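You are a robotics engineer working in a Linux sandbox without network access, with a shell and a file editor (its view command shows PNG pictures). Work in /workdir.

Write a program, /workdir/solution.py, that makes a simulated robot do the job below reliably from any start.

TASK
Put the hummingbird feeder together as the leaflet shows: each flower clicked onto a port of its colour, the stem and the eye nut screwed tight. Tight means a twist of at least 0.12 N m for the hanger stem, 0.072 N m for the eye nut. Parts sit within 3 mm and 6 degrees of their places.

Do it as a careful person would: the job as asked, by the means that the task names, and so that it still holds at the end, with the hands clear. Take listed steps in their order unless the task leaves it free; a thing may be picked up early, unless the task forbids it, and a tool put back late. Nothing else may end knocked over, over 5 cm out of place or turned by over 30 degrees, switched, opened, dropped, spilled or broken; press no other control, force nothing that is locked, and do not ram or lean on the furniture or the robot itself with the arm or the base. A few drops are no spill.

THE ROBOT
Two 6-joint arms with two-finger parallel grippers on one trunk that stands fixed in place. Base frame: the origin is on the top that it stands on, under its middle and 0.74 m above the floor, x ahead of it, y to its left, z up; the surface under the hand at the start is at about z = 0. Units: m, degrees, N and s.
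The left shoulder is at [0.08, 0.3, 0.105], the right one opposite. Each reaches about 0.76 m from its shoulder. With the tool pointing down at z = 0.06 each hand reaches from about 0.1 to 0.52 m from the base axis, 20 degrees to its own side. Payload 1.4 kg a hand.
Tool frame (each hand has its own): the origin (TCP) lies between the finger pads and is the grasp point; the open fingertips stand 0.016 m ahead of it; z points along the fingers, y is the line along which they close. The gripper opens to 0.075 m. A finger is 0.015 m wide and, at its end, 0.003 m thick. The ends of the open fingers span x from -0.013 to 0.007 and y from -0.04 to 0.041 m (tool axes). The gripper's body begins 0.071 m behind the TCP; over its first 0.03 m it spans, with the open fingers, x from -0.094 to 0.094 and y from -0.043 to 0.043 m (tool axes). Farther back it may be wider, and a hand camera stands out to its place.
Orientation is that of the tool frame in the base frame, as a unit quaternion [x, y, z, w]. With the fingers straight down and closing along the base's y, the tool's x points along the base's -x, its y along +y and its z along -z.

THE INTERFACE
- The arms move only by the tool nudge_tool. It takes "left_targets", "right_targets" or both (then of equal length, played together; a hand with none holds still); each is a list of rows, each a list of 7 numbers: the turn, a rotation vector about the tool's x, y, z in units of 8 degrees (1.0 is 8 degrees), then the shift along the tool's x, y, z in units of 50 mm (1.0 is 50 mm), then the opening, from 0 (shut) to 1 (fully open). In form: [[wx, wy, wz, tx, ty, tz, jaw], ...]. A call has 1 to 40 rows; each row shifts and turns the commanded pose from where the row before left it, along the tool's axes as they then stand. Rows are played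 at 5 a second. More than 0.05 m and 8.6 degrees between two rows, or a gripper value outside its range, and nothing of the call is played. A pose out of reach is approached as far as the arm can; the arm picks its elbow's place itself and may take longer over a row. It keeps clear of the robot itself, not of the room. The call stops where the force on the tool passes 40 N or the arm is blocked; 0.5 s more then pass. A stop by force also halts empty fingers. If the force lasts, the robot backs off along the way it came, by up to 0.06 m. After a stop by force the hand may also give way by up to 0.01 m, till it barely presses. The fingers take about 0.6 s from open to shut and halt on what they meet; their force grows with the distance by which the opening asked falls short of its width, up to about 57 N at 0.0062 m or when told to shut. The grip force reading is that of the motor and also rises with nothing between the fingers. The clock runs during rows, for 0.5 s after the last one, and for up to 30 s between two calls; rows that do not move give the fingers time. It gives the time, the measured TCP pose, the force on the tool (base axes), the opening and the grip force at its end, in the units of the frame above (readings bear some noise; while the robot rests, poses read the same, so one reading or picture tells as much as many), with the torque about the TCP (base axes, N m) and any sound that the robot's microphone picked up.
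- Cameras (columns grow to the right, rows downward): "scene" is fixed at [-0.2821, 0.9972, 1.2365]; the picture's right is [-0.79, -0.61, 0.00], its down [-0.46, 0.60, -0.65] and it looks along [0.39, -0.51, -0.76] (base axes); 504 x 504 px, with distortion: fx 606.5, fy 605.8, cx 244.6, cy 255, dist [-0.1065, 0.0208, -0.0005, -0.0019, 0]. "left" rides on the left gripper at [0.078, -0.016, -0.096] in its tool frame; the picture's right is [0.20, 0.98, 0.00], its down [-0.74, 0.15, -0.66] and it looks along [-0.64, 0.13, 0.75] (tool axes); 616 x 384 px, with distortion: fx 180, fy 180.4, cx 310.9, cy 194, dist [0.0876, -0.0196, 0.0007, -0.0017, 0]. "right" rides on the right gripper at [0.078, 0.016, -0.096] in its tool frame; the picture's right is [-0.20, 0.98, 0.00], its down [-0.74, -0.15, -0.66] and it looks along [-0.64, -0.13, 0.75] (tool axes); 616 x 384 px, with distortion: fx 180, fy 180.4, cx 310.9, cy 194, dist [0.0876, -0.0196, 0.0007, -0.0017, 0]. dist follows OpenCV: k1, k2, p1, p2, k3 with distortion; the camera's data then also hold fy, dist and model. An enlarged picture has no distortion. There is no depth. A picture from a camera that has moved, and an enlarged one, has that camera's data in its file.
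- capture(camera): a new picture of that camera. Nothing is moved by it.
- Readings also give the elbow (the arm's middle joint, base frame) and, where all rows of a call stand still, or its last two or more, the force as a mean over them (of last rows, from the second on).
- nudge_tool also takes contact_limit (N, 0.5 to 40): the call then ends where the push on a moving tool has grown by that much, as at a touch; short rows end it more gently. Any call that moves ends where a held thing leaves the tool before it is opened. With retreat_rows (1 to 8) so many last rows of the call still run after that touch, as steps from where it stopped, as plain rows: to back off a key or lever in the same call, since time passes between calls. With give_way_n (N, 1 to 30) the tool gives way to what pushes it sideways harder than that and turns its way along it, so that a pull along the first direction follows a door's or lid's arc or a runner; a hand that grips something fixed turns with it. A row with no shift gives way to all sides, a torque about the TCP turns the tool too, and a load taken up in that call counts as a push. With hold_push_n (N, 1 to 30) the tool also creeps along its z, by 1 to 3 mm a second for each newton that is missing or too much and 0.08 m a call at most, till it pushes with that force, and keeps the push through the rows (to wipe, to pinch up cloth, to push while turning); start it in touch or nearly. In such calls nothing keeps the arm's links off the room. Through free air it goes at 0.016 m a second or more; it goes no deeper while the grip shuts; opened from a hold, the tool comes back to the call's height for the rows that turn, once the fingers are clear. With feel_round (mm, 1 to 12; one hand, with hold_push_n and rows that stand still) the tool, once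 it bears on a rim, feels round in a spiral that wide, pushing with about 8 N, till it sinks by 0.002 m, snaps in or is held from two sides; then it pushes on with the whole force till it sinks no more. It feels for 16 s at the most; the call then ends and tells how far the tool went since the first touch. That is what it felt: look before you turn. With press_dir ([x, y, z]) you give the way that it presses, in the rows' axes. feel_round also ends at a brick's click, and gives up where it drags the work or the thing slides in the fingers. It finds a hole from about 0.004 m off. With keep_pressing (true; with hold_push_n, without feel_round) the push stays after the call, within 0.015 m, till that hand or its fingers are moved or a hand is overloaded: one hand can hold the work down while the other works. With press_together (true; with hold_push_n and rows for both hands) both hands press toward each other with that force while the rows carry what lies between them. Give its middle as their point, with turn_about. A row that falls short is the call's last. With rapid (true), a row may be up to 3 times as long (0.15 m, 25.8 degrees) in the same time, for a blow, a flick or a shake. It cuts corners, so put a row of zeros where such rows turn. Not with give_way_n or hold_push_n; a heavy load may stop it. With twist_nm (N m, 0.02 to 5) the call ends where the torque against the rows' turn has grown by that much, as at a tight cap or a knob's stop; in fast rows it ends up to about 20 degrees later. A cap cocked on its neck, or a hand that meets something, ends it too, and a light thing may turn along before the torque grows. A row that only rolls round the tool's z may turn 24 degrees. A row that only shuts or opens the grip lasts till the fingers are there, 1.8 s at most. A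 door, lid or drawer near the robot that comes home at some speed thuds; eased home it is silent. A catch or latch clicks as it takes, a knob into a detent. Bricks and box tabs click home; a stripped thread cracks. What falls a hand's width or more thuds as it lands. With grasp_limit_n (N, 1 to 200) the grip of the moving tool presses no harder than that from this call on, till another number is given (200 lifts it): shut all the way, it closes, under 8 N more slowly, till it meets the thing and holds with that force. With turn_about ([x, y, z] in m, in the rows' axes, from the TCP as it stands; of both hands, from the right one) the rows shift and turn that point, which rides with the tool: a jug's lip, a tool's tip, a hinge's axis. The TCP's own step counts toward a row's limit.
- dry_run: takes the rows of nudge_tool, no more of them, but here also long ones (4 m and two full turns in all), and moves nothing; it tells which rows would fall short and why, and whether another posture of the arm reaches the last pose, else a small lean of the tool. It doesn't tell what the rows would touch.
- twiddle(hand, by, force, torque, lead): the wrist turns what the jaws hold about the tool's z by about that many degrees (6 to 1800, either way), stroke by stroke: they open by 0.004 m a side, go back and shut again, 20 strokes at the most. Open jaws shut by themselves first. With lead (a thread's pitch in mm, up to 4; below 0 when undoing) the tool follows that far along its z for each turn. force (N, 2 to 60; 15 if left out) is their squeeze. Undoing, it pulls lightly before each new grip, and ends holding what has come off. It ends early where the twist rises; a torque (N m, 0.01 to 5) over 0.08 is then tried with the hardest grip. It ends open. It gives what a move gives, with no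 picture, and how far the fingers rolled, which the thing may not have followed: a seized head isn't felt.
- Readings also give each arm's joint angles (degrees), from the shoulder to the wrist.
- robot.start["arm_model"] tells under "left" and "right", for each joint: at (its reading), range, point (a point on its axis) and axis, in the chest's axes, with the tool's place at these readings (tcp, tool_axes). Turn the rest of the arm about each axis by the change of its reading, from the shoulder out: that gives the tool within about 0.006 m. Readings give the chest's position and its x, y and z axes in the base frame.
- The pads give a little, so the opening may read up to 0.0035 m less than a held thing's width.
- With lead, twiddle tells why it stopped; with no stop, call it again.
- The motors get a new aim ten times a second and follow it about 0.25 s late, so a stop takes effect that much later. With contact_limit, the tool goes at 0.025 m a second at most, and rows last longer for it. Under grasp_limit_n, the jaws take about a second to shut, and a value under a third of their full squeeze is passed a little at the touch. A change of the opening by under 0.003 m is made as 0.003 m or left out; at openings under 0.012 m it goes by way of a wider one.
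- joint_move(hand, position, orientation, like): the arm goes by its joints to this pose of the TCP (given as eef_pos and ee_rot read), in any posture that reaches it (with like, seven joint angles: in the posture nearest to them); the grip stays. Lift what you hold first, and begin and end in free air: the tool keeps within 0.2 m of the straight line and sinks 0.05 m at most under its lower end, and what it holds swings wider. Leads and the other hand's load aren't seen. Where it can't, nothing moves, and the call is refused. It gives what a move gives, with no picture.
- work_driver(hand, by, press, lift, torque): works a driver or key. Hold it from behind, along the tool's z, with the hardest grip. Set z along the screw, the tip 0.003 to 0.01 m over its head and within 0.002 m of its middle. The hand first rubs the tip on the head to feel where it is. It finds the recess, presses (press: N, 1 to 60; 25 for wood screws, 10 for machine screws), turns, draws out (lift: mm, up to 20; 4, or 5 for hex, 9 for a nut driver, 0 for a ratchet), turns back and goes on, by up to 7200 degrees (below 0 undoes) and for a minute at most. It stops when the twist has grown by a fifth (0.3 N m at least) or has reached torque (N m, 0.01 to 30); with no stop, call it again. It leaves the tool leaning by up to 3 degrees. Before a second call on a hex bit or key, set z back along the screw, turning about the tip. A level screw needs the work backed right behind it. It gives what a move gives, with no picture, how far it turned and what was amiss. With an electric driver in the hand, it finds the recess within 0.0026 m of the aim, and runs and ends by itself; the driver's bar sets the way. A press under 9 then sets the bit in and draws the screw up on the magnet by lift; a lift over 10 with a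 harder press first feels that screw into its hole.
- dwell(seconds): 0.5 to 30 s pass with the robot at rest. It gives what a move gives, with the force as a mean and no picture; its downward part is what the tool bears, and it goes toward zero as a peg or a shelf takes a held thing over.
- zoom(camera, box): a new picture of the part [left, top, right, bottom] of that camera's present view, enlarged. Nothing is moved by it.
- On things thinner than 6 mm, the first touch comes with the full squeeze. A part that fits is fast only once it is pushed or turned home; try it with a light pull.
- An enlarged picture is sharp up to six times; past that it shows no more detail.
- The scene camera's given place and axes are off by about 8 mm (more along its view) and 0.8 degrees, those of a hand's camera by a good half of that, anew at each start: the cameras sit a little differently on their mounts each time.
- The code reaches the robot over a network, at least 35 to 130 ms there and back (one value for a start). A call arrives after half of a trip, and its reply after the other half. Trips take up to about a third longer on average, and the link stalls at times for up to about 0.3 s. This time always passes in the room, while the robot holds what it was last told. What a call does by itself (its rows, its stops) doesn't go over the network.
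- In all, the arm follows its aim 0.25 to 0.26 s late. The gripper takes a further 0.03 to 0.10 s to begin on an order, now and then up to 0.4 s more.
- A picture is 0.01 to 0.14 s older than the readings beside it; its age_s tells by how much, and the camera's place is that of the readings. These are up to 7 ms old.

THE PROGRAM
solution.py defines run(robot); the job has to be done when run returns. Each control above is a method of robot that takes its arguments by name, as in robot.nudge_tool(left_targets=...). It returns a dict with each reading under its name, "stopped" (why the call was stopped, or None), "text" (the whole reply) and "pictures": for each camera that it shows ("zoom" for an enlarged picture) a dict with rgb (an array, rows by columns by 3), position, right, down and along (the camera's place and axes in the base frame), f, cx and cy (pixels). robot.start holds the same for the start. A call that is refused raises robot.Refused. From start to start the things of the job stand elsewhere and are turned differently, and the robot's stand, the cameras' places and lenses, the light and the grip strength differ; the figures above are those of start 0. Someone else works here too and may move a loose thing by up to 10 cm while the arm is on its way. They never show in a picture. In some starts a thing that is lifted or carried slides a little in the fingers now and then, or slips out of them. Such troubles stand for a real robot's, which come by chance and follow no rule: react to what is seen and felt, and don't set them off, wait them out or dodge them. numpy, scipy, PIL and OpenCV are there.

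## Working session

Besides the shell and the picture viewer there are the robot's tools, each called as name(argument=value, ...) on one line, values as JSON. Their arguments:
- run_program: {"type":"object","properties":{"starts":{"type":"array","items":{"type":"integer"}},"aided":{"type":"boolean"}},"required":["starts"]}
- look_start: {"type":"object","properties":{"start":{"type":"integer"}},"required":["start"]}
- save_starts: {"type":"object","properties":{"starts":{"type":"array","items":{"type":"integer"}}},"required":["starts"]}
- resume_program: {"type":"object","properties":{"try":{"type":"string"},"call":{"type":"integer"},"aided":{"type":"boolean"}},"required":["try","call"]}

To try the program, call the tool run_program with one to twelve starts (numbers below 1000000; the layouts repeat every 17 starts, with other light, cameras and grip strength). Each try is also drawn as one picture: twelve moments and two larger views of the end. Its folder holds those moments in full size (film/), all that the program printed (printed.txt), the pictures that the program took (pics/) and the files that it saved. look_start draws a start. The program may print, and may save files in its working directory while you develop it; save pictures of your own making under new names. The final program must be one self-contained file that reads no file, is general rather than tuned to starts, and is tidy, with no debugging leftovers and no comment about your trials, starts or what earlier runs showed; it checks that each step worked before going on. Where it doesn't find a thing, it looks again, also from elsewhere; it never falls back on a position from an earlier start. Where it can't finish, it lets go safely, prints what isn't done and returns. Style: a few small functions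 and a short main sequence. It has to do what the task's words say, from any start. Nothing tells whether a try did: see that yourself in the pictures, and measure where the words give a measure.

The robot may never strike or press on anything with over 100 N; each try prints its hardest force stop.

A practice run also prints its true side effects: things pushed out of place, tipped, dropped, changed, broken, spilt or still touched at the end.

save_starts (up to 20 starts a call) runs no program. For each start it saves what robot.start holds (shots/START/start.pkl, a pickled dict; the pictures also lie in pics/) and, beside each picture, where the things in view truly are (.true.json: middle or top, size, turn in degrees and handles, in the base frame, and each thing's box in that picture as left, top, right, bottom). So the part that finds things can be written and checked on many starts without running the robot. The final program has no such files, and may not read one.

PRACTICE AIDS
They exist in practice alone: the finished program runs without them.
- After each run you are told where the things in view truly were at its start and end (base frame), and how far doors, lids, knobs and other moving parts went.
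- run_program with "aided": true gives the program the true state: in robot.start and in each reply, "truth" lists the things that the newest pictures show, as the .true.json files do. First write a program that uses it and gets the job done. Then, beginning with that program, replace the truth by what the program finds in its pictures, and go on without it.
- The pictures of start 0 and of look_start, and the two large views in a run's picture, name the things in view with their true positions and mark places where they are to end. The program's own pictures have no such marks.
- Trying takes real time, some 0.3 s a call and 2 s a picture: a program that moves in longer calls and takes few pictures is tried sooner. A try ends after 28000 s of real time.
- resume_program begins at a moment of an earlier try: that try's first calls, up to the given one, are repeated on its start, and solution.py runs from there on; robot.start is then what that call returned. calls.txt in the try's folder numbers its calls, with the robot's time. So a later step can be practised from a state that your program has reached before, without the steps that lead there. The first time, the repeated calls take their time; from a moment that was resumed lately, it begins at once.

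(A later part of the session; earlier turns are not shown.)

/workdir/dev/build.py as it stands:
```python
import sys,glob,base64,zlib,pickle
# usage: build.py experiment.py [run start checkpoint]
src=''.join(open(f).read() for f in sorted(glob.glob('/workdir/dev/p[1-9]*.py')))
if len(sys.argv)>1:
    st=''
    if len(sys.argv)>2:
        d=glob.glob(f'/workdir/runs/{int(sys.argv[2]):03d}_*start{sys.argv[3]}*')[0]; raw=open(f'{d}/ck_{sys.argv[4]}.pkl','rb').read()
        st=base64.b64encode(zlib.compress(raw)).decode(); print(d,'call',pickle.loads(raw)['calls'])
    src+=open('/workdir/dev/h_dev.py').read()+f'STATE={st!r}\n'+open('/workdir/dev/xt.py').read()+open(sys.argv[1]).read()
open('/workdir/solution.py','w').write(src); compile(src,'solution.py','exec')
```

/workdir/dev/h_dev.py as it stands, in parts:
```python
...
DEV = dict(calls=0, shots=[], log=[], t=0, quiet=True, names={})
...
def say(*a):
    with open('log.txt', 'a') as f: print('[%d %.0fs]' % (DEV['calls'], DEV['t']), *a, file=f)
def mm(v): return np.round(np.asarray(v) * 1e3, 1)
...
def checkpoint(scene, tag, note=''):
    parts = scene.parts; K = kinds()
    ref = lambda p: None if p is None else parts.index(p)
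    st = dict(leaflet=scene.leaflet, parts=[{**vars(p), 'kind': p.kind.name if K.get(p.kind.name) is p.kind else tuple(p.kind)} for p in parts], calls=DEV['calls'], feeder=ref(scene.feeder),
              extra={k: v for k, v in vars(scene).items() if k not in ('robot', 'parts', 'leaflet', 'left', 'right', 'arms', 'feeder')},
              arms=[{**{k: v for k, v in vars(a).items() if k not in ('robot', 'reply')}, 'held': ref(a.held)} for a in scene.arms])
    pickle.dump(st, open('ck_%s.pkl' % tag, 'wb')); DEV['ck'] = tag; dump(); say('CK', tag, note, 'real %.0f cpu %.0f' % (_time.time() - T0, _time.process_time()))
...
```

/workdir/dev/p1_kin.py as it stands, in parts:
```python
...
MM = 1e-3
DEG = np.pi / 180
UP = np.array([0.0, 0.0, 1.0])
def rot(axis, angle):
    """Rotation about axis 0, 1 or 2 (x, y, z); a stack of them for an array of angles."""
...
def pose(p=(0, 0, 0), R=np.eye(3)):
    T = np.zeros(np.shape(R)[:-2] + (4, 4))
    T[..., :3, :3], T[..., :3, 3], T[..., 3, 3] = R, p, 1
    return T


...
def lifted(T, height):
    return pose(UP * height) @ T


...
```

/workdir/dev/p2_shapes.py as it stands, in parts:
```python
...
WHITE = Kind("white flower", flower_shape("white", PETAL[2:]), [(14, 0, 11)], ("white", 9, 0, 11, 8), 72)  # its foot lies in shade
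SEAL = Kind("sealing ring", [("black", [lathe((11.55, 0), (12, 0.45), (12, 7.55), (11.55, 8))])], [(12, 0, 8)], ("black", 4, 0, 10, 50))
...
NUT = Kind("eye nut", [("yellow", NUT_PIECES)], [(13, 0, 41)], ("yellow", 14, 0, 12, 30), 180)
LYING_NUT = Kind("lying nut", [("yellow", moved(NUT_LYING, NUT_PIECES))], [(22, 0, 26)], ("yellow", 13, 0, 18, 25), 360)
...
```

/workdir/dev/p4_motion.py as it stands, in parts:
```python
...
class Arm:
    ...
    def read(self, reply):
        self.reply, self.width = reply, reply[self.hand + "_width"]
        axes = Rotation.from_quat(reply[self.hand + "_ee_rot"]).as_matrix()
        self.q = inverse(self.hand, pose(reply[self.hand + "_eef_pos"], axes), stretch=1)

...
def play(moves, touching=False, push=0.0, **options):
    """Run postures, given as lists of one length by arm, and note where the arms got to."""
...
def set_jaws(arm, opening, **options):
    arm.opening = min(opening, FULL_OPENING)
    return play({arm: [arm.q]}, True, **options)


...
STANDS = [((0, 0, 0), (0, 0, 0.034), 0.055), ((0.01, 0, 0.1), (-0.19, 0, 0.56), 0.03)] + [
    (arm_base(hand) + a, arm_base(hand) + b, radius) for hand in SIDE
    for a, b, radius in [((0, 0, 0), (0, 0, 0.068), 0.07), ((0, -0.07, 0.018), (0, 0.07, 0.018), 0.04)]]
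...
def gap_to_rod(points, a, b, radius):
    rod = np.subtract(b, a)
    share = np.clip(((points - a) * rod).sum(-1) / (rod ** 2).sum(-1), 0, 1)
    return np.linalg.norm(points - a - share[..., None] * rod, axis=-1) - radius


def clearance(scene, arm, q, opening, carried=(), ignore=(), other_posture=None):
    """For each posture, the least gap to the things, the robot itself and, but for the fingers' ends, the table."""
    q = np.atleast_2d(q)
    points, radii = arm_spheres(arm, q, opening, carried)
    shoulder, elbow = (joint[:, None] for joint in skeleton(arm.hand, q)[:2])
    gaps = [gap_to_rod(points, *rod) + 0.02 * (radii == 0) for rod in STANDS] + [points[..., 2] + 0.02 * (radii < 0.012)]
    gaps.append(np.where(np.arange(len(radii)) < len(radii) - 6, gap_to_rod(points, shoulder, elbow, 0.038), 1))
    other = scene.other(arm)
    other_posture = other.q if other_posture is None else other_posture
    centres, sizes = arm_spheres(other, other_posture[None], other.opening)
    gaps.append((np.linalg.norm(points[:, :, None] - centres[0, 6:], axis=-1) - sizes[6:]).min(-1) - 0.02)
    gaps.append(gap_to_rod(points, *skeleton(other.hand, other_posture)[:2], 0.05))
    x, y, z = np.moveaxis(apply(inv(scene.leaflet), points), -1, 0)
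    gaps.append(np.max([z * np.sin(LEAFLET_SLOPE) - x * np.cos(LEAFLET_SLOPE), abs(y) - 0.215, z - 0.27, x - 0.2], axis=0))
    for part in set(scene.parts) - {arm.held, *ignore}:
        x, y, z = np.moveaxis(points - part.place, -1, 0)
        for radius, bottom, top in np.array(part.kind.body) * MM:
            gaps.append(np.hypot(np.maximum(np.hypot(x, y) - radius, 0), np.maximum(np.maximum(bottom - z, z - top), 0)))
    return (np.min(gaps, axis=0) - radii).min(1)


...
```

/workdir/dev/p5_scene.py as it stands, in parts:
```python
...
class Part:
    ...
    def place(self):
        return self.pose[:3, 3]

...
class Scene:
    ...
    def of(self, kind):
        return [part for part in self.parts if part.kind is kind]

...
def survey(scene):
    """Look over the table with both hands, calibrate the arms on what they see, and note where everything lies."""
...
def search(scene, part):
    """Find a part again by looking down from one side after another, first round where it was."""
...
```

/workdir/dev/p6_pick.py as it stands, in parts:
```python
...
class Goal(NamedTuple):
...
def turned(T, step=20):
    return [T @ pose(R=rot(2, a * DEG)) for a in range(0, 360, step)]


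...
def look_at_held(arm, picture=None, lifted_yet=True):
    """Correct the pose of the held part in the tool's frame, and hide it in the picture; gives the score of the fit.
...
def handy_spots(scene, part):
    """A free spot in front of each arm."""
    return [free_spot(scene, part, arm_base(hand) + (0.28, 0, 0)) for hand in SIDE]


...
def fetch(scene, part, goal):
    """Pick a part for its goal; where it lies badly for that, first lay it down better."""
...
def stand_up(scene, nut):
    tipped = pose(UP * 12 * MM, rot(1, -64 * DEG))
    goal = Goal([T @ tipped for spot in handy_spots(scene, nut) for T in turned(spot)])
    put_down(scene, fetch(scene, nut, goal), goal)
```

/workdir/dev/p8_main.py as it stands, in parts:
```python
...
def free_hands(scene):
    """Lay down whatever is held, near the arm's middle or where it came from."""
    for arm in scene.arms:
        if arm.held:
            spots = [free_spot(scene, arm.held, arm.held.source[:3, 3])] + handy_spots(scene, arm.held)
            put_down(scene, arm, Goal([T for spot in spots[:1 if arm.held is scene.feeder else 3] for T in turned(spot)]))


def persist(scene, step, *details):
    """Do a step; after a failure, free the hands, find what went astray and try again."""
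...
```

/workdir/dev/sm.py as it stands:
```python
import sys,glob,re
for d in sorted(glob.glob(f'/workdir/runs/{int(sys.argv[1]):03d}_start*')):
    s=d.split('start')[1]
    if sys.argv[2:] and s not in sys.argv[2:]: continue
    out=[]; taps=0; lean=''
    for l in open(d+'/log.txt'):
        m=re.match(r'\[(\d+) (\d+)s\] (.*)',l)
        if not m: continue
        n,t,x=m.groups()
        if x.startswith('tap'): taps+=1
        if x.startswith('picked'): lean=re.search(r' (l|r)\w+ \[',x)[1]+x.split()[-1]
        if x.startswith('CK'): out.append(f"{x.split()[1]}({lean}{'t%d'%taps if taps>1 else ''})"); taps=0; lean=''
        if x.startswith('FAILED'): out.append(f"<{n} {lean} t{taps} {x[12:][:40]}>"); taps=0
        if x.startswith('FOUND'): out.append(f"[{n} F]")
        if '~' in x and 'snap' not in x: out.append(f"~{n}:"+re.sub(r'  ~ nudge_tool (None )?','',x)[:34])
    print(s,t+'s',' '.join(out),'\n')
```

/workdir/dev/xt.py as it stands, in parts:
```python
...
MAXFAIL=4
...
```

```bash
cd /workdir/dev; python3 - <<'E'
def sub(f,a,b,n=1):
    s=open(f).read(); assert s.count(a)>=1,(f,a); assert n==0 or s.count(a)==n,(f,a,s.count(a)); open(f,'w').write(s.replace(a,b))
sub('p4_motion.py','''    gaps = [gap_to_rod(points, *rod) + 0.02 * (radii == 0) for rod in STANDS] + [points[..., 2] + 0.02 * (radii < 0.012)]
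''','''    gaps = [(gap_to_rod(points, *rod) + radii) / 2 + 0.01 for rod in STANDS]  # these are rough, and count half
    gaps.append(points[..., 2] + 0.02 * (radii < 0.012))
''')
sub('p6_pick.py','pose(UP * 12 * MM, rot(1, -64 * DEG))','pose(UP * 11 * MM, rot(1, -56 * DEG))')
E
(python3 t18.py 0 1 2 3 4 5 6 7 8 > /tmp/p1.txt 2>&1 & python3 t18.py 9 10 11 12 13 14 15 16 > /tmp/p2.txt 2>&1; wait; cat /tmp/p1.txt /tmp/p2.txt | sed 's/ ri:\(.*\) st:.*> gu.*mo:[^ ]*/ \1/')
cat > x11.py <<'E'
V=2; MAXFAIL=8
def nut_test(scene):
    if scene.of(LYING_NUT): stand_up(scene,*scene.of(LYING_NUT))
    nut=scene.of(NUT)[0]
    arm=fetch(scene,nut,Goal([T for s in handy_spots(scene,nut) for T in turned(lifted(s,.1815))],.024))
    free_hands(scene)
def seal_test(scene):
    seal=scene.of(SEAL)[0]
    arm=fetch(scene,seal,Goal([T for s in handy_spots(scene,seal) for T in turned(lifted(s,.064))],.033,20))
    for f in (15,20,30,45,200):
        r=set_jaws(arm,0,grasp_limit_n=f); r=play({arm:[arm.q]*4},True); say('force',f,r[arm.hand+'_grasp_force'],mm(arm.width))
        if f in (20,200): look_at_held(arm)
    free_hands(scene)
def lose(scene,kind):
    part=scene.of(kind)[-1]; say('LOSE',kind.name,mm(part.place)); part.pose=pose([.06,-.05,0])@part.pose; part.lost=True; search(scene,part)
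def body(scene):
    survey(scene); say('survey',[(p.kind.name[:6],*np.int32(p.place[:2]*1e3).tolist()) for p in scene.parts]); checkpoint(scene,'0'); DEV['quiet']=False
    for k,st in enumerate([(nut_test,),(seal_test,),(lose,NUT),(lose,WHITE),(lose,SEAL)]):
        persist(scene,*st); checkpoint(scene,str(k+1),st[0].__name__)
E
python3 build.py x11.py
```

```text
0 7s l0/-0 co:l2/-0 ba:l0/-0>-0 y:r0/-0 y:r1/-0 y:r6/40>40 y:r2/-0 w:l1/8 w:r0/-0 w:r1/-0 ri:l0/-0 nu:l6/40>40 nu:l4/-16>40 nu:l3/24 <l14>
1 6s r0/-0 co:r0/-0 ba:r1/8>8 y:r0/-0 y:r0/-0 y:r4/32>32 y:r2/-0 w:r5/-8g7 w:r2/16 w:r4/16 ri:l0/-0 nu:r4/40>-16 nu:r3/24 <l14>
2 6s l0/-0 co:r1/8 y:r0/-0 y:r2/-0 y:r2/16 w:l0/-0 w:r5/-0g-1 w:r3/16 ri:l0/-0 nu:l4/-16>40 nu:l3/24 <l14>
3 6s r0/-0 co:r1/-0 ba:r1/8>8 y:r0/-0 y:r0/-0 y:r7/40>40 y:r2/-0 w:r0/-0 w:r4/32>32 w:r1/-0 w:r2/8 ri:l2/-0 nu:l5/-32>24 nu:l3/24 <l14>
4 7s r0/-0 co:r0/-0 ba:r1/8>8 y:r2/-0 y:r0/-0 y:r2/16 w:r0/-0 w:r1/-0 w:r5/32>32 w:r2/-0 ri:l0/-0 nu:l6/24>-32 nu:l3/24 <l14>
5 8s l0/-0 co:l0/-0 ba:l0/-0>-0 y:r0/-0 y:r2/-0 w:r1/8 w:r2/16 w:r4/16 ri:l2/16 nu:l6/40>40 nu:l4/-16>40 nu:l3/24 <l14>
6 6s l1/-0 co:r0/-0 ba:r1/8>8 y:r5/32>32 y:r0/-0 y:r1/-0 y:r1/-0 w:r2/-0 w:r0/-0 w:r2/-0 nu:l10/24g1>-32 nu:l3/24 <l14>
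7 6s l0/-0 co:r0/-0 ba:r1/8>8 y:r0/-0 y:r0/-0 y:r2/16 w:r5/16 w:r2/-0 w:r1/-0 ri:l1/-0 nu:l7/24>-32 nu:l3/24 <l14>
8 6s l0/-0 co:l0/-0 ba:l0/-0>-0 y:r5/32>32 y:r0/-0 y:r5/16 w:l2/8 w:l1/-0 w:r3/16 nu:l4/-0>-0 nu:l4/40>-16 nu:l3/24 <l14>
9 5s r0/-0 co:r0/-0 ba:r1/8>8 y:r0/-0 y:r1/-0 y:r2/16 w:r0/-0 w:r0/-0 w:r2/-0 ri:l0/-0 nu:l4/-32>24 nu:l3/24 <l14>
10 6s l0/-0 co:l0/-0 ba:l0/-0>-0 y:r0/-0 y:r0/-0 y:r2/-0 w:r1/-0 w:r1/-0 w:r1/-0 ri:l0/-0 nu:l5/-32>24 nu:l3/24 <l14>
11 6s l0/-0 co:r0/-0 ba:r1/8>8 y:r0/-0 y:r2/16 w:r0/-0 w:r1/-0 w:r2/-0 ri:l0/-0 nu:l2/8>8 nu:l4/-16>40 nu:l3/24 <l14>
12 6s l0/-0 co:r1/8 y:r0/-0 y:r0/-0 y:r5/16 w:r0/-0 w:r1/-0 w:r4/16 ri:l2/-0 nu:l4/-32>24 nu:l3/24 <l12>
13 6s r1/-0 co:r0/-0 ba:r1/8>8 y:r0/-0 y:r0/-0 y:r2/-0 w:r5/8 w:r1/-0 w:r2/16 ri:l3/-0 nu:l4/40>-16 nu:l3/24 <l14>
14 5s l0/-0 co:l0/-0 ba:l0/-0>-0 y:r1/-0 w:l1/-0 w:r1/-0 w:r2/-0 ri:l9/-16 nu:l6/-16>40 nu:l3/24 <l14>
15 6s l0/-0 co:r0/-0 ba:r1/8>8 y:r0/-0 y:r0/-0 y:r1/8 w:r0/-0 w:r0/-0 w:r3/-0 ri:l2/-0 nu:l6/-32>24 nu:l3/24 <l14>
16 6s r0/-0 co:r0/-0 ba:r1/8>8 y:r0/-0 y:r1/-0 y:r1/-0 w:r3/16 w:r1/-0 ri:l0/-0 nu:l7/32>-24 nu:l3/24 <l14>
```

run_program(starts=[34,35,36,38,40,41,42,45,47,48,49,50])

```text
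start 34: the program ran to its end; ended at 73 s after 67 calls; force stops 0; side effects: none; picture: runs/025_start34/film.png
truly, at the start (base frame, m): nectar basin middle [0.288, 0.194, 0.042], turned -93.0 degrees; perch ring middle [0.297, 0.489, 0.006], turned -83.0 degrees; feeder cover middle [0.279, -0.076, 0.011], turned -96.0 degrees; sealing ring middle [0.01, 0.469, 0.004], turned -52.0 degrees; rain guard middle [0.457, 0.111, 0.014], turned -86.0 degrees; ant moat middle [0.441, -0.027, 0.013], turned -74.0 degrees; yellow feeding flower middle [0.575, -0.065, 0.006], turned 72.0 degrees; white feeding flower middle [0.045, -0.117, 0.006], turned -17.0 degrees; yellow feeding flower middle [0.327, -0.225, 0.006], turned -50.0 degrees; white feeding flower middle [0.155, 0.148, 0.006], turned -115.0 degrees; yellow feeding flower middle [0.457, -0.183, 0.006], turned 39.0 degrees; white feeding flower middle [0.069, 0.102, 0.006], turned -110.0 degrees; hanger stem middle [0.295, 0.66, 0.061], turned -90.0 degrees; eye nut middle [0.425, 0.733, 0.013], turned 108.0 degrees; leaflet middle [0.614, 0.452, 0.133], turned -85.0 degrees; notched upright middle [0.365, -0.715, 0.043], turned -82.0 degrees
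truly, at the end (base frame, m): nectar basin middle [0.288, 0.194, 0.042], turned -93.0 degrees; perch ring middle [0.297, 0.489, 0.006], turned -83.0 degrees; feeder cover middle [0.279, -0.076, 0.011], turned -96.0 degrees; sealing ring middle [0.01, 0.469, 0.004], turned -52.0 degrees; rain guard middle [0.457, 0.111, 0.014], turned -86.0 degrees; ant moat middle [0.441, -0.027, 0.013], turned -74.0 degrees; yellow feeding flower middle [0.575, -0.065, 0.006], turned 72.0 degrees; white feeding flower middle [0.045, -0.117, 0.006], turned -17.0 degrees; yellow feeding flower middle [0.327, -0.225, 0.006], turned -50.0 degrees; white feeding flower middle [0.155, 0.148, 0.006], turned -115.0 degrees; yellow feeding flower middle [0.457, -0.183, 0.006], turned 39.0 degrees; white feeding flower middle [0.069, 0.102, 0.006], turned -110.0 degrees; hanger stem middle [0.295, 0.66, 0.061], turned -90.0 degrees; eye nut middle [0.425, 0.733, 0.013], turned 108.0 degrees; treat cup middle [0.135, -0.77, 0.018], turned -90.0 degrees; green treat drum middle [0.255, -0.725, 0.019], turned -83.0 degrees
              ~~~~~~~~~~~~^^^^^^^^^^^^^^^^^^^
  File "solution.py", line 1083, in choose_grasp
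    raise Failed("no way to take the " + part.kind.name)
<run_path>.Failed: no way to take the lying nut

last CK 0 fails 7 real 253 cpu 67 rss 195

start 35: the program ran to its end; ended at 246 s after 159 calls; force stops 0; side effects: none; picture: runs/025_start35/film.png
truly, at the start (base frame, m): nectar basin middle [0.258, -0.185, 0.042], turned 174.0 degrees; perch ring middle [0.245, 0.098, 0.006], turned 172.0 degrees; feeder cover middle [0.123, -0.473, 0.011], turned -96.0 degrees; sealing ring middle [0.307, 0.342, 0.004], turned 32.0 degrees; rain guard middle [0.455, -0.381, 0.014], turned -57.0 degrees; ant moat middle [0.183, -0.672, 0.013], turned -84.0 degrees; yellow feeding flower middle [0.319, -0.56, 0.006], turned 1.0 degrees; white feeding flower middle [0.34, -0.649, 0.006], turned -96.0 degrees; yellow feeding flower middle [0.293, -0.474, 0.006], turned -79.0 degrees; white feeding flower middle [0.406, -0.65, 0.006], turned -8.0 degrees; yellow feeding flower middle [0.499, -0.606, 0.006], turned 159.0 degrees; white feeding flower middle [0.136, -0.337, 0.006], turned -126.0 degrees; hanger stem middle [0.333, 0.266, 0.061], turned -93.0 degrees; eye nut middle [0.419, 0.038, 0.013], turned -1.0 degrees; leaflet middle [0.585, 0.007, 0.133], turned -101.0 degrees
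truly, at the end (base frame, m): nectar basin middle [0.258, -0.185, 0.042], turned 174.0 degrees; perch ring middle [0.245, 0.098, 0.006], turned 172.0 degrees; feeder cover middle [0.123, -0.473, 0.011], turned -96.0 degrees; sealing ring middle [0.306, 0.343, 0.004], turned 31.0 degrees; rain guard middle [0.455, -0.381, 0.014], turned -57.0 degrees; ant moat middle [0.183, -0.672, 0.013], turned -84.0 degrees; yellow feeding flower middle [0.319, -0.56, 0.006], turned 1.0 degrees; white feeding flower middle [0.34, -0.649, 0.006], turned -96.0 degrees; yellow feeding flower middle [0.293, -0.474, 0.006], turned -79.0 degrees; white feeding flower middle [0.406, -0.65, 0.006], turned -8.0 degrees; yellow feeding flower middle [0.499, -0.606, 0.006], turned 159.0 degrees; white feeding flower middle [0.136, -0.337, 0.006], turned -126.0 degrees; hanger stem middle [0.333, 0.266, 0.061], turned -93.0 degrees; eye nut middle [0.337, -0.297, 0.021], turned -160.0 degrees; leaflet middle [0.585, 0.007, 0.133], turned -101.0 degrees
last CK 5 fails 1 real 472 cpu 64 rss 195

start 36: the program ran to its end; ended at 163 s after 112 calls; force stops 0; side effects: none; picture: runs/025_start36/film.png
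truly, at the start (base frame, m): nectar basin middle [0.274, 0.04, 0.042], turned -68.0 degrees; perch ring middle [0.303, 0.274, 0.006], turned 89.0 degrees; feeder cover middle [0.278, -0.187, 0.011], turned 91.0 degrees; sealing ring middle [0.144, 0.43, 0.004], turned -49.0 degrees; rain guard middle [0.551, -0.089, 0.014], turned -136.0 degrees; ant moat middle [0.412, -0.296, 0.013], turned -16.0 degrees; yellow feeding flower middle [0.435, -0.421, 0.006], turned -79.0 degrees; white feeding flower middle [0.151, -0.265, 0.006], turned 47.0 degrees; yellow feeding flower middle [0.212, -0.308, 0.006], turned -4.0 degrees; white feeding flower middle [0.537, -0.29, 0.006], turned -71.0 degrees; yellow feeding flower middle [0.221, -0.372, 0.006], turned -177.0 degrees; white feeding flower middle [0.101, -0.061, 0.006], turned 81.0 degrees; hanger stem middle [0.308, 0.418, 0.061], turned -119.0 degrees; eye nut middle [0.231, 0.486, 0.013], turned 149.0 degrees; leaflet middle [0.574, 0.27, 0.133], turned -100.0 degrees
truly, at the end (base frame, m): nectar basin middle [0.274, 0.04, 0.042], turned -68.0 degrees; perch ring middle [0.26, 0.221, 0.006], turned 89.0 degrees; feeder cover middle [0.278, -0.187, 0.011], turned 91.0 degrees; sealing ring middle [0.143, 0.427, 0.004], turned -44.0 degrees; rain guard middle [0.551, -0.089, 0.014], turned -136.0 degrees; ant moat middle [0.412, -0.296, 0.013], turned -16.0 degrees; yellow feeding flower middle [0.435, -0.421, 0.006], turned -79.0 degrees; white feeding flower middle [0.151, -0.265, 0.006], turned 47.0 degrees; yellow feeding flower middle [0.212, -0.308, 0.006], turned -4.0 degrees; white feeding flower middle [0.537, -0.29, 0.006], turned -71.0 degrees; yellow feeding flower middle [0.221, -0.372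, 0.006], turned -177.0 degrees; white feeding flower middle [0.101, -0.061, 0.006], turned 81.0 degrees; hanger stem middle [0.308, 0.418, 0.061], turned -119.0 degrees; eye nut middle [0.411, 0.389, 0.021], turned 40.0 degrees; leaflet middle [0.574, 0.27, 0.133], turned -100.0 degrees
last CK 5 fails 0 real 339 cpu 29 rss 167

start 38: the program ran to its end; ended at 109 s after 86 calls; force stops 0; side effects: none; picture: runs/025_start38/film.png
truly, at the start (base frame, m): nectar basin middle [0.278, -0.224, 0.042], turned -87.0 degrees; perch ring middle [0.301, 0.008, 0.006], turned -76.0 degrees; feeder cover middle [0.235, -0.45, 0.011], turned -70.0 degrees; sealing ring middle [0.123, -0.054, 0.004], turned 161.0 degrees; rain guard middle [0.462, -0.369, 0.014], turned -95.0 degrees; ant moat middle [0.418, -0.504, 0.013], turned -79.0 degrees; yellow feeding flower middle [0.401, -0.589, 0.006], turned 157.0 degrees; white feeding flower middle [0.113, -0.589, 0.006], turned 178.0 degrees; yellow feeding flower middle [0.291, -0.688, 0.006], turned -142.0 degrees; white feeding flower middle [0.043, -0.443, 0.006], turned 107.0 degrees; yellow feeding flower middle [0.278, -0.611, 0.006], turned 2.0 degrees; white feeding flower middle [0.444, -0.67, 0.006], turned 65.0 degrees; hanger stem middle [0.218, 0.206, 0.061], turned -129.0 degrees; eye nut middle [0.061, 0.106, 0.013], turned -164.0 degrees; leaflet middle [0.571, -0.076, 0.133], turned -89.0 degrees
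truly, at the end (base frame, m): nectar basin middle [0.278, -0.224, 0.042], turned -87.0 degrees; perch ring middle [0.301, 0.008, 0.006], turned -76.0 degrees; feeder cover middle [0.235, -0.45, 0.011], turned -70.0 degrees; sealing ring middle [0.123, -0.054, 0.004], turned 161.0 degrees; rain guard middle [0.462, -0.369, 0.014], turned -95.0 degrees; ant moat middle [0.418, -0.504, 0.013], turned -79.0 degrees; yellow feeding flower middle [0.401, -0.589, 0.006], turned 157.0 degrees; white feeding flower middle [0.113, -0.589, 0.006], turned 178.0 degrees; yellow feeding flower middle [0.291, -0.688, 0.006], turned -142.0 degrees; white feeding flower middle [0.043, -0.443, 0.006], turned 107.0 degrees; yellow feeding flower middle [0.278, -0.611, 0.006], turned 2.0 degrees; white feeding flower middle [0.444, -0.67, 0.006], turned 65.0 degrees; eye nut middle [0.061, 0.106, 0.013], turned -164.0 degrees; leaflet middle [0.571, -0.076, 0.133], turned -89.0 degrees
              ~~~~~~~~~~~~^^^^^^^^^^^^^^^^^^^
  File "solution.py", line 1083, in choose_grasp
    raise Failed("no way to take the " + part.kind.name)
<run_path>.Failed: no way to take the lying nut

last CK 0 fails 7 real 278 cpu 56 rss 195

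start 40: the program ran to its end; ended at 55 s after 47 calls; force stops 0; side effects: none; picture: runs/025_start40/film.png
truly, at the start (base frame, m): nectar basin middle [0.243, -0.113, 0.042], turned -169.0 degrees; perch ring middle [0.305, 0.149, 0.006], turned -169.0 degrees; feeder cover middle [0.224, -0.349, 0.011], turned -103.0 degrees; sealing ring middle [0.07, 0.049, 0.004], turned -76.0 degrees; rain guard middle [0.422, -0.28, 0.014], turned -91.0 degrees; ant moat middle [0.556, -0.466, 0.013], turned 136.0 degrees; yellow feeding flower middle [0.208, -0.51, 0.006], turned -169.0 degrees; white feeding flower middle [0.354, -0.42, 0.006], turned 2.0 degrees; yellow feeding flower middle [0.239, -0.604, 0.006], turned -29.0 degrees; white feeding flower middle [0.423, -0.433, 0.006], turned -144.0 degrees; yellow feeding flower middle [0.596, -0.221, 0.006], turned -34.0 degrees; white feeding flower middle [0.438, -0.085, 0.006], turned -121.0 degrees; hanger stem middle [0.342, 0.315, 0.061], turned -96.0 degrees; eye nut middle [0.048, 0.136, 0.013], turned 145.0 degrees; leaflet middle [0.626, 0.071, 0.133], turned -88.0 degrees
truly, at the end (base frame, m): nectar basin middle [0.243, -0.113, 0.042], turned -169.0 degrees; perch ring middle [0.305, 0.149, 0.006], turned -169.0 degrees; feeder cover middle [0.224, -0.349, 0.011], turned -103.0 degrees; sealing ring middle [0.07, 0.049, 0.004], turned -76.0 degrees; rain guard middle [0.422, -0.28, 0.014], turned -91.0 degrees; ant moat middle [0.556, -0.466, 0.013], turned 136.0 degrees; yellow feeding flower middle [0.208, -0.51, 0.006], turned -169.0 degrees; white feeding flower middle [0.354, -0.42, 0.006], turned 2.0 degrees; yellow feeding flower middle [0.239, -0.604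, 0.006], turned -29.0 degrees; white feeding flower middle [0.423, -0.433, 0.006], turned -144.0 degrees; yellow feeding flower middle [0.596, -0.221, 0.006], turned -34.0 degrees; hanger stem middle [0.342, 0.315, 0.061], turned -96.0 degrees; eye nut middle [0.048, 0.136, 0.013], turned 145.0 degrees
              ~~~~~~~~~~~~^^^^^^^^^^^^^^^^^^^
  File "solution.py", line 1083, in choose_grasp
    raise Failed("no way to take the " + part.kind.name)
<run_path>.Failed: no way to take the lying nut

last CK 0 fails 7 real 140 cpu 20 rss 167

start 41: the program ran to its end; ended at 195 s after 138 calls; force stops 0; side effects: none; picture: runs/025_start41/film.png
truly, at the start (base frame, m): nectar basin middle [0.175, -0.111, 0.042], turned -91.0 degrees; perch ring middle [0.29, 0.176, 0.006], turned 2.0 degrees; feeder cover middle [0.269, -0.325, 0.011], turned 97.0 degrees; sealing ring middle [0.146, 0.215, 0.004], turned 148.0 degrees; rain guard middle [0.445, -0.234, 0.014], turned -96.0 degrees; ant moat middle [0.547, -0.392, 0.013], turned -11.0 degrees; yellow feeding flower middle [0.112, -0.536, 0.006], turned -24.0 degrees; yellow feeding flower middle [0.232, -0.509, 0.006], turned -81.0 degrees; white feeding flower middle [0.56, -0.227, 0.006], turned 47.0 degrees; yellow feeding flower middle [0.339, -0.508, 0.006], turned 154.0 degrees; white feeding flower middle [0.405, -0.462, 0.006], turned -52.0 degrees; hanger stem middle [0.248, 0.346, 0.061], turned -122.0 degrees; eye nut middle [0.125, 0.116, 0.013], turned -149.0 degrees; leaflet middle [0.584, 0.073, 0.133], turned -99.0 degrees
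truly, at the end (base frame, m): nectar basin middle [0.175, -0.111, 0.042], turned -91.0 degrees; perch ring middle [0.29, 0.176, 0.006], turned 2.0 degrees; feeder cover middle [0.269, -0.325, 0.011], turned 97.0 degrees; sealing ring middle [0.412, 0.288, 0.004], turned 139.0 degrees; rain guard middle [0.445, -0.234, 0.014], turned -96.0 degrees; ant moat middle [0.547, -0.392, 0.013], turned -11.0 degrees; yellow feeding flower middle [0.112, -0.536, 0.006], turned -24.0 degrees; yellow feeding flower middle [0.232, -0.509, 0.006], turned -81.0 degrees; white feeding flower middle [0.56, -0.227, 0.006], turned 47.0 degrees; yellow feeding flower middle [0.339, -0.508, 0.006], turned 154.0 degrees; white feeding flower middle [0.405, -0.462, 0.006], turned -52.0 degrees; hanger stem middle [0.248, 0.346, 0.061], turned -122.0 degrees; eye nut middle [0.356, 0.319, 0.021], turned -20.0 degrees; leaflet middle [0.584, 0.073, 0.133], turned -99.0 degrees
last CK 5 fails 0 real 406 cpu 63 rss 196

start 42: the program ran to its end; ended at 295 s after 148 calls; force stops 0; side effects: none; picture: runs/025_start42/film.png
truly, at the start (base frame, m): nectar basin middle [0.324, 0.216, 0.042], turned -106.0 degrees; perch ring middle [0.206, 0.494, 0.006], turned -4.0 degrees; feeder cover middle [0.204, -0.026, 0.011], turned 130.0 degrees; sealing ring middle [0.282, 0.725, 0.004], turned 33.0 degrees; rain guard middle [0.591, 0.073, 0.014], turned -134.0 degrees; ant moat middle [0.337, -0.304, 0.013], turned -46.0 degrees; white feeding flower middle [0.404, 0.032, 0.006], turned 149.0 degrees; yellow feeding flower middle [0.164, -0.178, 0.006], turned 5.0 degrees; yellow feeding flower middle [0.55, -0.043, 0.006], turned 83.0 degrees; white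 feeding flower middle [0.478, -0.061, 0.006], turned -112.0 degrees; hanger stem middle [0.391, 0.586, 0.061], turned -53.0 degrees; eye nut middle [0.343, 0.682, 0.013], turned -147.0 degrees; leaflet middle [0.624, 0.444, 0.133], turned -89.0 degrees; notched upright middle [0.365, -0.715, 0.043], turned -82.0 degrees
truly, at the end (base frame, m): nectar basin middle [0.324, 0.216, 0.042], turned -106.0 degrees; perch ring middle [0.206, 0.494, 0.006], turned -4.0 degrees; feeder cover middle [0.204, -0.026, 0.011], turned 130.0 degrees; sealing ring middle [0.282, 0.725, 0.004], turned 33.0 degrees; rain guard middle [0.591, 0.073, 0.014], turned -134.0 degrees; ant moat middle [0.337, -0.304, 0.013], turned -46.0 degrees; white feeding flower middle [0.404, 0.032, 0.006], turned 149.0 degrees; yellow feeding flower middle [0.164, -0.178, 0.006], turned 5.0 degrees; yellow feeding flower middle [0.55, -0.043, 0.006], turned 83.0 degrees; white feeding flower middle [0.478, -0.061, 0.006], turned -112.0 degrees; hanger stem middle [0.391, 0.586, 0.061], turned -53.0 degrees; eye nut middle [0.37, 0.342, 0.013], turned 88.0 degrees; leaflet middle [0.624, 0.444, 0.133], turned -89.0 degrees; green treat drum middle [0.255, -0.725, 0.019], turned -83.0 degrees; notched upright middle [0.365, -0.715, 0.043], turned -82.0 degrees; treat cup middle [0.135, -0.77, 0.018], turned -90.0 degrees
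part)
    ~~~~~~~~~~~~^^^^^^^^^^^
  File "solution.py", line 1033, in make_sure_of
    raise Failed("the %s is not where it was" % part.kind.name)
<run_path>.Failed: the lying nut is not where it was

last CK 0 fails 7 real 515 cpu 79 rss 171

start 45: the program ran to its end; ended at 159 s after 121 calls; force stops 0; side effects: none; picture: runs/025_start45/film.png
truly, at the start (base frame, m): nectar basin middle [0.27, -0.088, 0.042], turned -74.0 degrees; perch ring middle [0.289, 0.192, 0.006], turned -57.0 degrees; feeder cover middle [0.302, -0.322, 0.011], turned -166.0 degrees; sealing ring middle [0.379, 0.397, 0.004], turned 32.0 degrees; rain guard middle [0.495, -0.226, 0.014], turned -151.0 degrees; ant moat middle [0.563, -0.379, 0.013], turned 56.0 degrees; yellow feeding flower middle [0.121, -0.185, 0.006], turned -72.0 degrees; white feeding flower middle [0.266, -0.462, 0.006], turned -41.0 degrees; yellow feeding flower middle [0.256, -0.546, 0.006], turned -150.0 degrees; white feeding flower middle [0.206, -0.6, 0.006], turned 64.0 degrees; yellow feeding flower middle [0.473, -0.515, 0.006], turned -167.0 degrees; white feeding flower middle [0.051, -0.452, 0.006], turned -24.0 degrees; hanger stem middle [0.29, 0.369, 0.061], turned -72.0 degrees; eye nut middle [0.476, 0.159, 0.013], turned 132.0 degrees; leaflet middle [0.625, 0.092, 0.133], turned -91.0 degrees
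truly, at the end (base frame, m): nectar basin middle [0.27, -0.088, 0.042], turned -74.0 degrees; perch ring middle [0.289, 0.192, 0.006], turned -57.0 degrees; feeder cover middle [0.302, -0.322, 0.011], turned -166.0 degrees; sealing ring middle [0.42, 0.276, 0.004], turned -22.0 degrees; rain guard middle [0.495, -0.226, 0.014], turned -151.0 degrees; ant moat middle [0.563, -0.379, 0.013], turned 56.0 degrees; white feeding flower middle [0.266, -0.462, 0.006], turned -41.0 degrees; yellow feeding flower middle [0.256, -0.546, 0.006], turned -150.0 degrees; white feeding flower middle [0.206, -0.6, 0.006], turned 64.0 degrees; yellow feeding flower middle [0.473, -0.515, 0.006], turned -167.0 degrees; white feeding flower middle [0.051, -0.452, 0.006], turned -24.0 degrees; hanger stem middle [0.29, 0.369, 0.061], turned -72.0 degrees; eye nut middle [0.375, 0.323, 0.021], turned 78.0 degrees; leaflet middle [0.625, 0.092, 0.133], turned -91.0 degrees
last CK 5 fails 0 real 360 cpu 28 rss 167

start 47: the program ran to its end; ended at 168 s after 115 calls; force stops 0; side effects: none; picture: runs/025_start47/film.png
truly, at the start (base frame, m): nectar basin middle [0.305, -0.193, 0.042], turned -100.0 degrees; perch ring middle [0.331, 0.079, 0.006], turned -85.0 degrees; feeder cover middle [0.331, -0.415, 0.011], turned 90.0 degrees; sealing ring middle [0.073, 0.052, 0.004], turned 75.0 degrees; rain guard middle [0.577, -0.472, 0.014], turned -117.0 degrees; ant moat middle [0.298, -0.56, 0.013], turned -34.0 degrees; yellow feeding flower middle [0.168, -0.621, 0.006], turned 97.0 degrees; white feeding flower middle [0.415, -0.583, 0.006], turned -149.0 degrees; yellow feeding flower middle [0.245, -0.64, 0.006], turned 13.0 degrees; white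 feeding flower middle [0.178, -0.437, 0.006], turned -60.0 degrees; yellow feeding flower middle [0.019, -0.43, 0.006], turned 49.0 degrees; white feeding flower middle [0.535, -0.259, 0.006], turned 112.0 degrees; hanger stem middle [0.36, 0.244, 0.061], turned -67.0 degrees; eye nut middle [0.265, 0.258, 0.013], turned -80.0 degrees; leaflet middle [0.601, 0.017, 0.133], turned -96.0 degrees
truly, at the end (base frame, m): nectar basin middle [0.305, -0.193, 0.042], turned -100.0 degrees; perch ring middle [0.331, 0.079, 0.006], turned -85.0 degrees; feeder cover middle [0.331, -0.415, 0.011], turned 90.0 degrees; sealing ring middle [0.382, -0.299, 0.004], turned 69.0 degrees; rain guard middle [0.577, -0.472, 0.014], turned -117.0 degrees; ant moat middle [0.298, -0.56, 0.013], turned -34.0 degrees; yellow feeding flower middle [0.168, -0.621, 0.006], turned 97.0 degrees; white feeding flower middle [0.415, -0.583, 0.006], turned -149.0 degrees; yellow feeding flower middle [0.245, -0.64, 0.006], turned 13.0 degrees; white feeding flower middle [0.178, -0.437, 0.006], turned -60.0 degrees; yellow feeding flower middle [0.019, -0.43, 0.006], turned 49.0 degrees; white feeding flower middle [0.535, -0.259, 0.006], turned 112.0 degrees; hanger stem middle [0.36, 0.244, 0.061], turned -67.0 degrees; eye nut middle [0.372, 0.32, 0.021], turned -82.0 degrees; leaflet middle [0.601, 0.017, 0.133], turned -96.0 degrees
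last CK 5 fails 0 real 335 cpu 27 rss 167

start 48: the program ran to its end; ended at 187 s after 125 calls; force stops 0; side effects: none; picture: runs/025_start48/film.png
truly, at the start (base frame, m): nectar basin middle [0.238, 0.277, 0.042], turned 93.0 degrees; perch ring middle [0.284, 0.498, 0.006], turned -85.0 degrees; feeder cover middle [0.236, 0.03, 0.011], turned -125.0 degrees; sealing ring middle [0.283, 0.771, 0.004], turned -117.0 degrees; rain guard middle [0.52, 0.136, 0.014], turned 26.0 degrees; ant moat middle [0.249, -0.223, 0.013], turned 153.0 degrees; yellow feeding flower middle [0.279, -0.121, 0.006], turned -152.0 degrees; white feeding flower middle [0.137, -0.118, 0.006], turned -119.0 degrees; yellow feeding flower middle [0.161, -0.233, 0.006], turned 67.0 degrees; white feeding flower middle [0.385, 0.055, 0.006], turned -104.0 degrees; white feeding flower middle [-0.001, 0.082, 0.006], turned -77.0 degrees; hanger stem middle [0.251, 0.681, 0.061], turned -103.0 degrees; eye nut middle [0.029, 0.645, 0.013], turned 165.0 degrees; leaflet middle [0.54, 0.486, 0.133], turned -95.0 degrees; notched upright middle [0.315, -0.665, 0.043], turned -82.0 degrees; green treat drum middle [0.205, -0.675, 0.019], turned -83.0 degrees
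truly, at the end (base frame, m): nectar basin middle [0.238, 0.277, 0.042], turned 93.0 degrees; perch ring middle [0.284, 0.498, 0.006], turned -85.0 degrees; feeder cover middle [0.236, 0.03, 0.011], turned -125.0 degrees; sealing ring middle [0.367, 0.269, 0.004], turned 12.0 degrees; rain guard middle [0.52, 0.136, 0.014], turned 26.0 degrees; ant moat middle [0.249, -0.223, 0.013], turned 153.0 degrees; yellow feeding flower middle [0.279, -0.121, 0.006], turned -152.0 degrees; white feeding flower middle [0.137, -0.118, 0.006], turned -119.0 degrees; yellow feeding flower middle [0.161, -0.233, 0.006], turned 67.0 degrees; white feeding flower middle [0.385, 0.055, 0.006], turned -104.0 degrees; white feeding flower middle [-0.001, 0.082, 0.006], turned -77.0 degrees; hanger stem middle [0.251, 0.681, 0.061], turned -103.0 degrees; eye nut middle [0.361, 0.327, 0.021], turned 59.0 degrees; notched upright middle [0.315, -0.665, 0.043], turned -82.0 degrees; green treat drum middle [0.205, -0.675, 0.019], turned -83.0 degrees; notched upright middle [0.315, -0.74, 0.043], turned -96.0 degrees
last CK 5 fails 0 real 383 cpu 29 rss 167

start 49: the program ran to its end; ended at 59 s after 54 calls; force stops 0; side effects: none; picture: runs/025_start49/film.png
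truly, at the start (base frame, m): nectar basin middle [0.23, -0.025, 0.042], turned -87.0 degrees; perch ring middle [0.317, 0.209, 0.006], turned -81.0 degrees; feeder cover middle [0.235, -0.25, 0.011], turned -70.0 degrees; sealing ring middle [0.333, 0.415, 0.004], turned -29.0 degrees; rain guard middle [0.4, -0.185, 0.014], turned -90.0 degrees; ant moat middle [0.205, -0.45, 0.013], turned 101.0 degrees; yellow feeding flower middle [0.4, -0.294, 0.006], turned 7.0 degrees; white feeding flower middle [0.37, -0.415, 0.006], turned -107.0 degrees; yellow feeding flower middle [0.384, -0.47, 0.006], turned 99.0 degrees; white feeding flower middle [0.031, -0.15, 0.006], turned -171.0 degrees; yellow feeding flower middle [0.268, -0.395, 0.006], turned -174.0 degrees; white feeding flower middle [0.033, -0.421, 0.006], turned -48.0 degrees; hanger stem middle [0.345, 0.367, 0.061], turned -64.0 degrees; eye nut middle [0.157, 0.255, 0.013], turned -6.0 degrees; leaflet middle [0.577, 0.059, 0.133], turned -91.0 degrees
truly, at the end (base frame, m): nectar basin middle [0.23, -0.025, 0.042], turned -87.0 degrees; perch ring middle [0.317, 0.209, 0.006], turned -81.0 degrees; feeder cover middle [0.235, -0.25, 0.011], turned -70.0 degrees; sealing ring middle [0.333, 0.415, 0.004], turned -29.0 degrees; rain guard middle [0.4, -0.185, 0.014], turned -90.0 degrees; ant moat middle [0.205, -0.45, 0.013], turned 101.0 degrees; yellow feeding flower middle [0.4, -0.294, 0.006], turned 7.0 degrees; white feeding flower middle [0.37, -0.415, 0.006], turned -107.0 degrees; yellow feeding flower middle [0.384, -0.47, 0.006], turned 99.0 degrees; white feeding flower middle [0.031, -0.15, 0.006], turned -171.0 degrees; yellow feeding flower middle [0.268, -0.395, 0.006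], turned -174.0 degrees; white feeding flower middle [0.033, -0.421, 0.006], turned -48.0 degrees; hanger stem middle [0.345, 0.367, 0.061], turned -64.0 degrees; eye nut middle [0.157, 0.255, 0.013], turned -6.0 degrees
              ~~~~~~~~~~~~^^^^^^^^^^^^^^^^^^^
  File "solution.py", line 1083, in choose_grasp
    raise Failed("no way to take the " + part.kind.name)
<run_path>.Failed: no way to take the lying nut

last CK 0 fails 7 real 188 cpu 23 rss 167

start 50: the program ran to its end; ended at 154 s after 111 calls; force stops 0; side effects: none; picture: runs/025_start50/film.png
truly, at the start (base frame, m): nectar basin middle [0.295, -0.231, 0.042], turned -93.0 degrees; perch ring middle [0.232, 0.038, 0.006], turned -86.0 degrees; feeder cover middle [0.275, -0.438, 0.011], turned -101.0 degrees; sealing ring middle [0.307, 0.211, 0.004], turned -177.0 degrees; rain guard middle [0.488, -0.405, 0.014], turned 91.0 degrees; ant moat middle [0.097, -0.514, 0.013], turned 172.0 degrees; yellow feeding flower middle [0.148, -0.437, 0.006], turned -156.0 degrees; white feeding flower middle [0.546, -0.508, 0.006], turned -138.0 degrees; yellow feeding flower middle [0.326, -0.581, 0.006], turned -99.0 degrees; white feeding flower middle [0.052, -0.706, 0.006], turned 106.0 degrees; yellow feeding flower middle [0.105, -0.64, 0.006], turned 105.0 degrees; white feeding flower middle [0.441, -0.576, 0.006], turned 98.0 degrees; hanger stem middle [0.434, 0.17, 0.061], turned -57.0 degrees; eye nut middle [0.127, 0.197, 0.013], turned -111.0 degrees; leaflet middle [0.562, -0.095, 0.133], turned -95.0 degrees
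truly, at the end (base frame, m): nectar basin middle [0.295, -0.231, 0.042], turned -93.0 degrees; perch ring middle [0.232, 0.038, 0.006], turned -86.0 degrees; feeder cover middle [0.275, -0.438, 0.011], turned -101.0 degrees; sealing ring middle [0.305, 0.215, 0.004], turned 178.0 degrees; rain guard middle [0.488, -0.405, 0.014], turned 91.0 degrees; ant moat middle [0.097, -0.514, 0.013], turned 172.0 degrees; yellow feeding flower middle [0.148, -0.437, 0.006], turned -156.0 degrees; white feeding flower middle [0.546, -0.508, 0.006], turned -138.0 degrees; yellow feeding flower middle [0.326, -0.581, 0.006], turned -99.0 degrees; white feeding flower middle [0.052, -0.706, 0.006], turned 106.0 degrees; yellow feeding flower middle [0.105, -0.64, 0.006], turned 105.0 degrees; white feeding flower middle [0.441, -0.576, 0.006], turned 98.0 degrees; hanger stem middle [0.434, 0.17, 0.061], turned -57.0 degrees; eye nut middle [0.352, 0.296, 0.021], turned -40.0 degrees; leaflet middle [0.562, -0.095, 0.133], turned -95.0 degrees
last CK 5 fails 0 real 324 cpu 26 rss 167
```

```bash
cd /workdir/dev; python3 sm.py 25; for s in 34 38 40 49; do echo == $s; grep -c GUARDED ../runs/025_start$s/log.txt; grep GUARDED ../runs/025_start$s/log.txt | head -3; grep dry_run ../runs/025_start$s/calls.txt | head -2 | cut -c1-600; done; grep -c GUARDED ../runs/025*/log.txt; grep -h "force [0-9]" ../runs/025_start{35,36,41}/log.txt
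```

```text
34 73s 0() <67  t0 ay to take the lying nut> <67  t0 ay to take the lying nut> <67  t0 ay to take the lying nut> <67  t0 ay to take the lying nut> <67  t0 ay to take the lying nut> <67  t0 ay to take the lying nut> <67  t0 ay to take the lying nut> 

35 246s 0() <75  t0 lying nut is not where it was> [77 F] 1(r23) 2(l1) [146 F] 3() [156 F] 4() [159 F] 5() 

36 162s 0() 1(l23) 2(l7) [100 F] 3() [103 F] 4() [112 F] 5() 

38 107s 0() <72  t0 ay to take the lying nut> <75  t0 ay to take the lying nut> <77  t0 ay to take the lying nut> <80  t0 ay to take the lying nut> <82  t0 ay to take the lying nut> <84  t0 ay to take the lying nut> <86  t0 ay to take the lying nut> 

40 53s 0() <37  t0 ay to take the lying nut> <39  t0 ay to take the lying nut> <41  t0 ay to take the lying nut> <43  t0 ay to take the lying nut> <45  t0 ay to take the lying nut> <46  t0 ay to take the lying nut> <47  t0 ay to take the lying nut> 

41 195s ~1:head pan, tilt: [-10.6, 54.2] ~2:head pan, tilt: [-10.6, 54.2] ~5:head pan, tilt: [-10.6, 54.2] ~10:head pan, tilt: [-10.6, 54.2] ~13:head pan, tilt: [-10.6, 54.2] ~16:head pan, tilt: [-10.6, 54.2] ~21:head pan, tilt: [-10.6, 54.2] ~24:head pan, tilt: [-10.6, 54.2] ~27:head pan, tilt: [-10.6, 54.2] ~32:head pan, tilt: [-10.6, 54.2] ~35:head pan, tilt: [-10.6, 54.2] ~38:head pan, tilt: [-10.6, 54.2] ~43:head pan, tilt: [-10.6, 54.2] ~46:head pan, tilt: [-10.6, 54.2] ~49:head pan, tilt: [-10.6, 54.2] ~54:head pan, tilt: [-10.6, 54.2] ~57:head pan, tilt: [-10.6, 54.2] ~60:head pan, tilt: [-10.6, 54.2] ~65:head pan, tilt: [-10.6, 54.2] 0() ~68:head pan, tilt: [-10.6, 54.2] ~70:head pan, tilt: [-10.6, 54.2] ~72:head pan, tilt: [-10.6, 54.2] ~74:head pan, tilt: [-10.6, 54.2] ~75:head pan, tilt: [-10.6, 54.2] ~76:head pan, tilt: [-10.6, 54.2] ~78:head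 pan, tilt: [-10.6, 54.2] ~79:head pan, tilt: [-10.6, 54.2] ~80:head pan, tilt: [-10.6, 54.2] ~81:head pan, tilt: [-10.6, 54.2] ~84:head pan, tilt: [-10.6, 54.2] ~87:head pan, tilt: [-10.6, 54.2] ~89:head pan, tilt: [-10.6, 54.2] ~91:head pan, tilt: [-10.6, 54.2] ~92:head pan, tilt: [-10.6, 54.2] ~93:head pan, tilt: [-10.6, 54.2] ~95:head pan, tilt: [-10.6, 54.2] ~97:head pan, tilt: [-10.6, 54.2] ~98:head pan, tilt: [-10.6, 54.2] ~99:head pan, tilt: [-10.6, 54.2] ~100:head pan, tilt: [-10.6, 54.2] 1(l24) ~103:head pan, tilt: [-10.6, 54.2] ~105:head pan, tilt: [-10.6, 54.2] ~107:head pan, tilt: [-10.6, 54.2] ~108:head pan, tilt: [-10.6, 54.2] ~109:head pan, tilt: [-10.6, 54.2] ~110:head pan, tilt: [-10.6, 54.2] ~112:head pan, tilt: [-10.6, 54.2] ~114:head pan, tilt: [-10.6, 54.2] ~115:head pan, tilt: [-10.6, 54.2] ~116:head pan, tilt: [-10.6, 54.2] ~117:head pan, tilt: [-10.6, 54.2] ~119:head pan, tilt: [-10.6, 54.2] ~120:head pan, tilt: [-10.6, 54.2] ~121:head pan, tilt: [-10.6, 54.2] ~122:head pan, tilt: [-10.6, 54.2] ~123:head pan, tilt: [-10.6, 54.2] ~124:head pan, tilt: [-10.6, 54.2] ~126:head pan, tilt: [-10.6, 54.2] ~127:head pan, tilt: [-10.6, 54.2] ~128:head pan, tilt: [-10.6, 54.2] ~129:head pan, tilt: [-10.6, 54.2] 2(l1) ~131:head pan, tilt: [-10.6, 54.2] [132 F] 3() ~133:head pan, tilt: [-10.6, 54.2] ~134:head pan, tilt: [-10.6, 54.2] [135 F] 4() ~136:head pan, tilt: [-10.6, 54.2] ~137:head pan, tilt: [-10.6, 54.2] [138 F] 5() 

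42 295s 0() <51 l17 t0 lying nut is not where it was> [61 F] <64 l17 t0 lying nut is not where it was> <105 l17 t0 lying nut cannot be found> [114 F] <117 l17 t0 lying nut is not where it was> [123 F] <126 l17 t0 eye nut is not where it was> [134 F] <137 l17 t0 lying nut is not where it was> [145 F] <148 l17 t0 lying nut is not where it was> 

45 159s 0() 1(l26) 2(l1) [115 F] 3() [118 F] 4() [121 F] 5() 

47 168s 0() 1(l15) 2(r1) [108 F] 3() [113 F] 4() [115 F] 5() 

48 187s 0() 1(l15) 2(l16) [115 F] 3() [123 F] 4() [125 F] 5() 

49 57s 0() <38  t0 ay to take the lying nut> <43  t0 ay to take the lying nut> <46  t0 ay to take the lying nut> <49  t0 ay to take the lying nut> <51  t0 ay to take the lying nut> <52  t0 ay to take the lying nut> <54  t0 ay to take the lying nut> 

50 154s 0() 1(l15) 2(l2) [101 F] 3() [108 F] 4() [111 F] 5() 

== 34
0
== 38
18
[69 107s] GUARDED left [56.8 96.  20.2]
[70 107s] GUARDED left [57.2 95.  20.7]
[71 107s] GUARDED left [56.6 96.9 19.5]
69 107.5 s dry_run
70 107.5 s dry_run
== 40
12
[36 53s] GUARDED left [ 41.2 126.6  20.7]
[37 53s] GUARDED left [ 40.5 125.7  20.8]
[38 53s] GUARDED left [ 41.2 126.6  20.7]
36 53.0 s dry_run
37 53.1 s dry_run
== 49
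18
[36 54s] GUARDED left [159.7 262.1  20.2]
[37 54s] GUARDED left [159.6 261.2  19.7]
[38 54s] GUARDED left [159.8 263.1  20.5]
36 54.0 s dry_run
37 54.0 s dry_run
../runs/025_start34/log.txt:0
../runs/025_start35/log.txt:0
../runs/025_start36/log.txt:0
../runs/025_start38/log.txt:18
../runs/025_start40/log.txt:12
../runs/025_start41/log.txt:0
../runs/025_start42/log.txt:0
../runs/025_start45/log.txt:0
../runs/025_start47/log.txt:0
../runs/025_start48/log.txt:0
../runs/025_start49/log.txt:18
../runs/025_start50/log.txt:0
[128 198s] force 15 9.0 22.2
[130 200s] force 20 16.5 21.3
[133 202s] force 30 26.6 20.4
[135 205s] force 45 37.1 19.8
[137 208s] force 200 50.1 19.2
[83 118s] force 15 13.3 21.1
[85 121s] force 20 17.0 20.8
[88 124s] force 30 27.2 19.8
[90 126s] force 45 40.5 19.0
[92 129s] force 200 56.8 18.2
[115 164s] force 15 14.7 21.1
[117 166s] force 20 16.4 20.9
[120 169s] force 30 26.9 19.9
[122 171s] force 45 41.5 18.9
[124 174s] force 200 57.8 18.1
```

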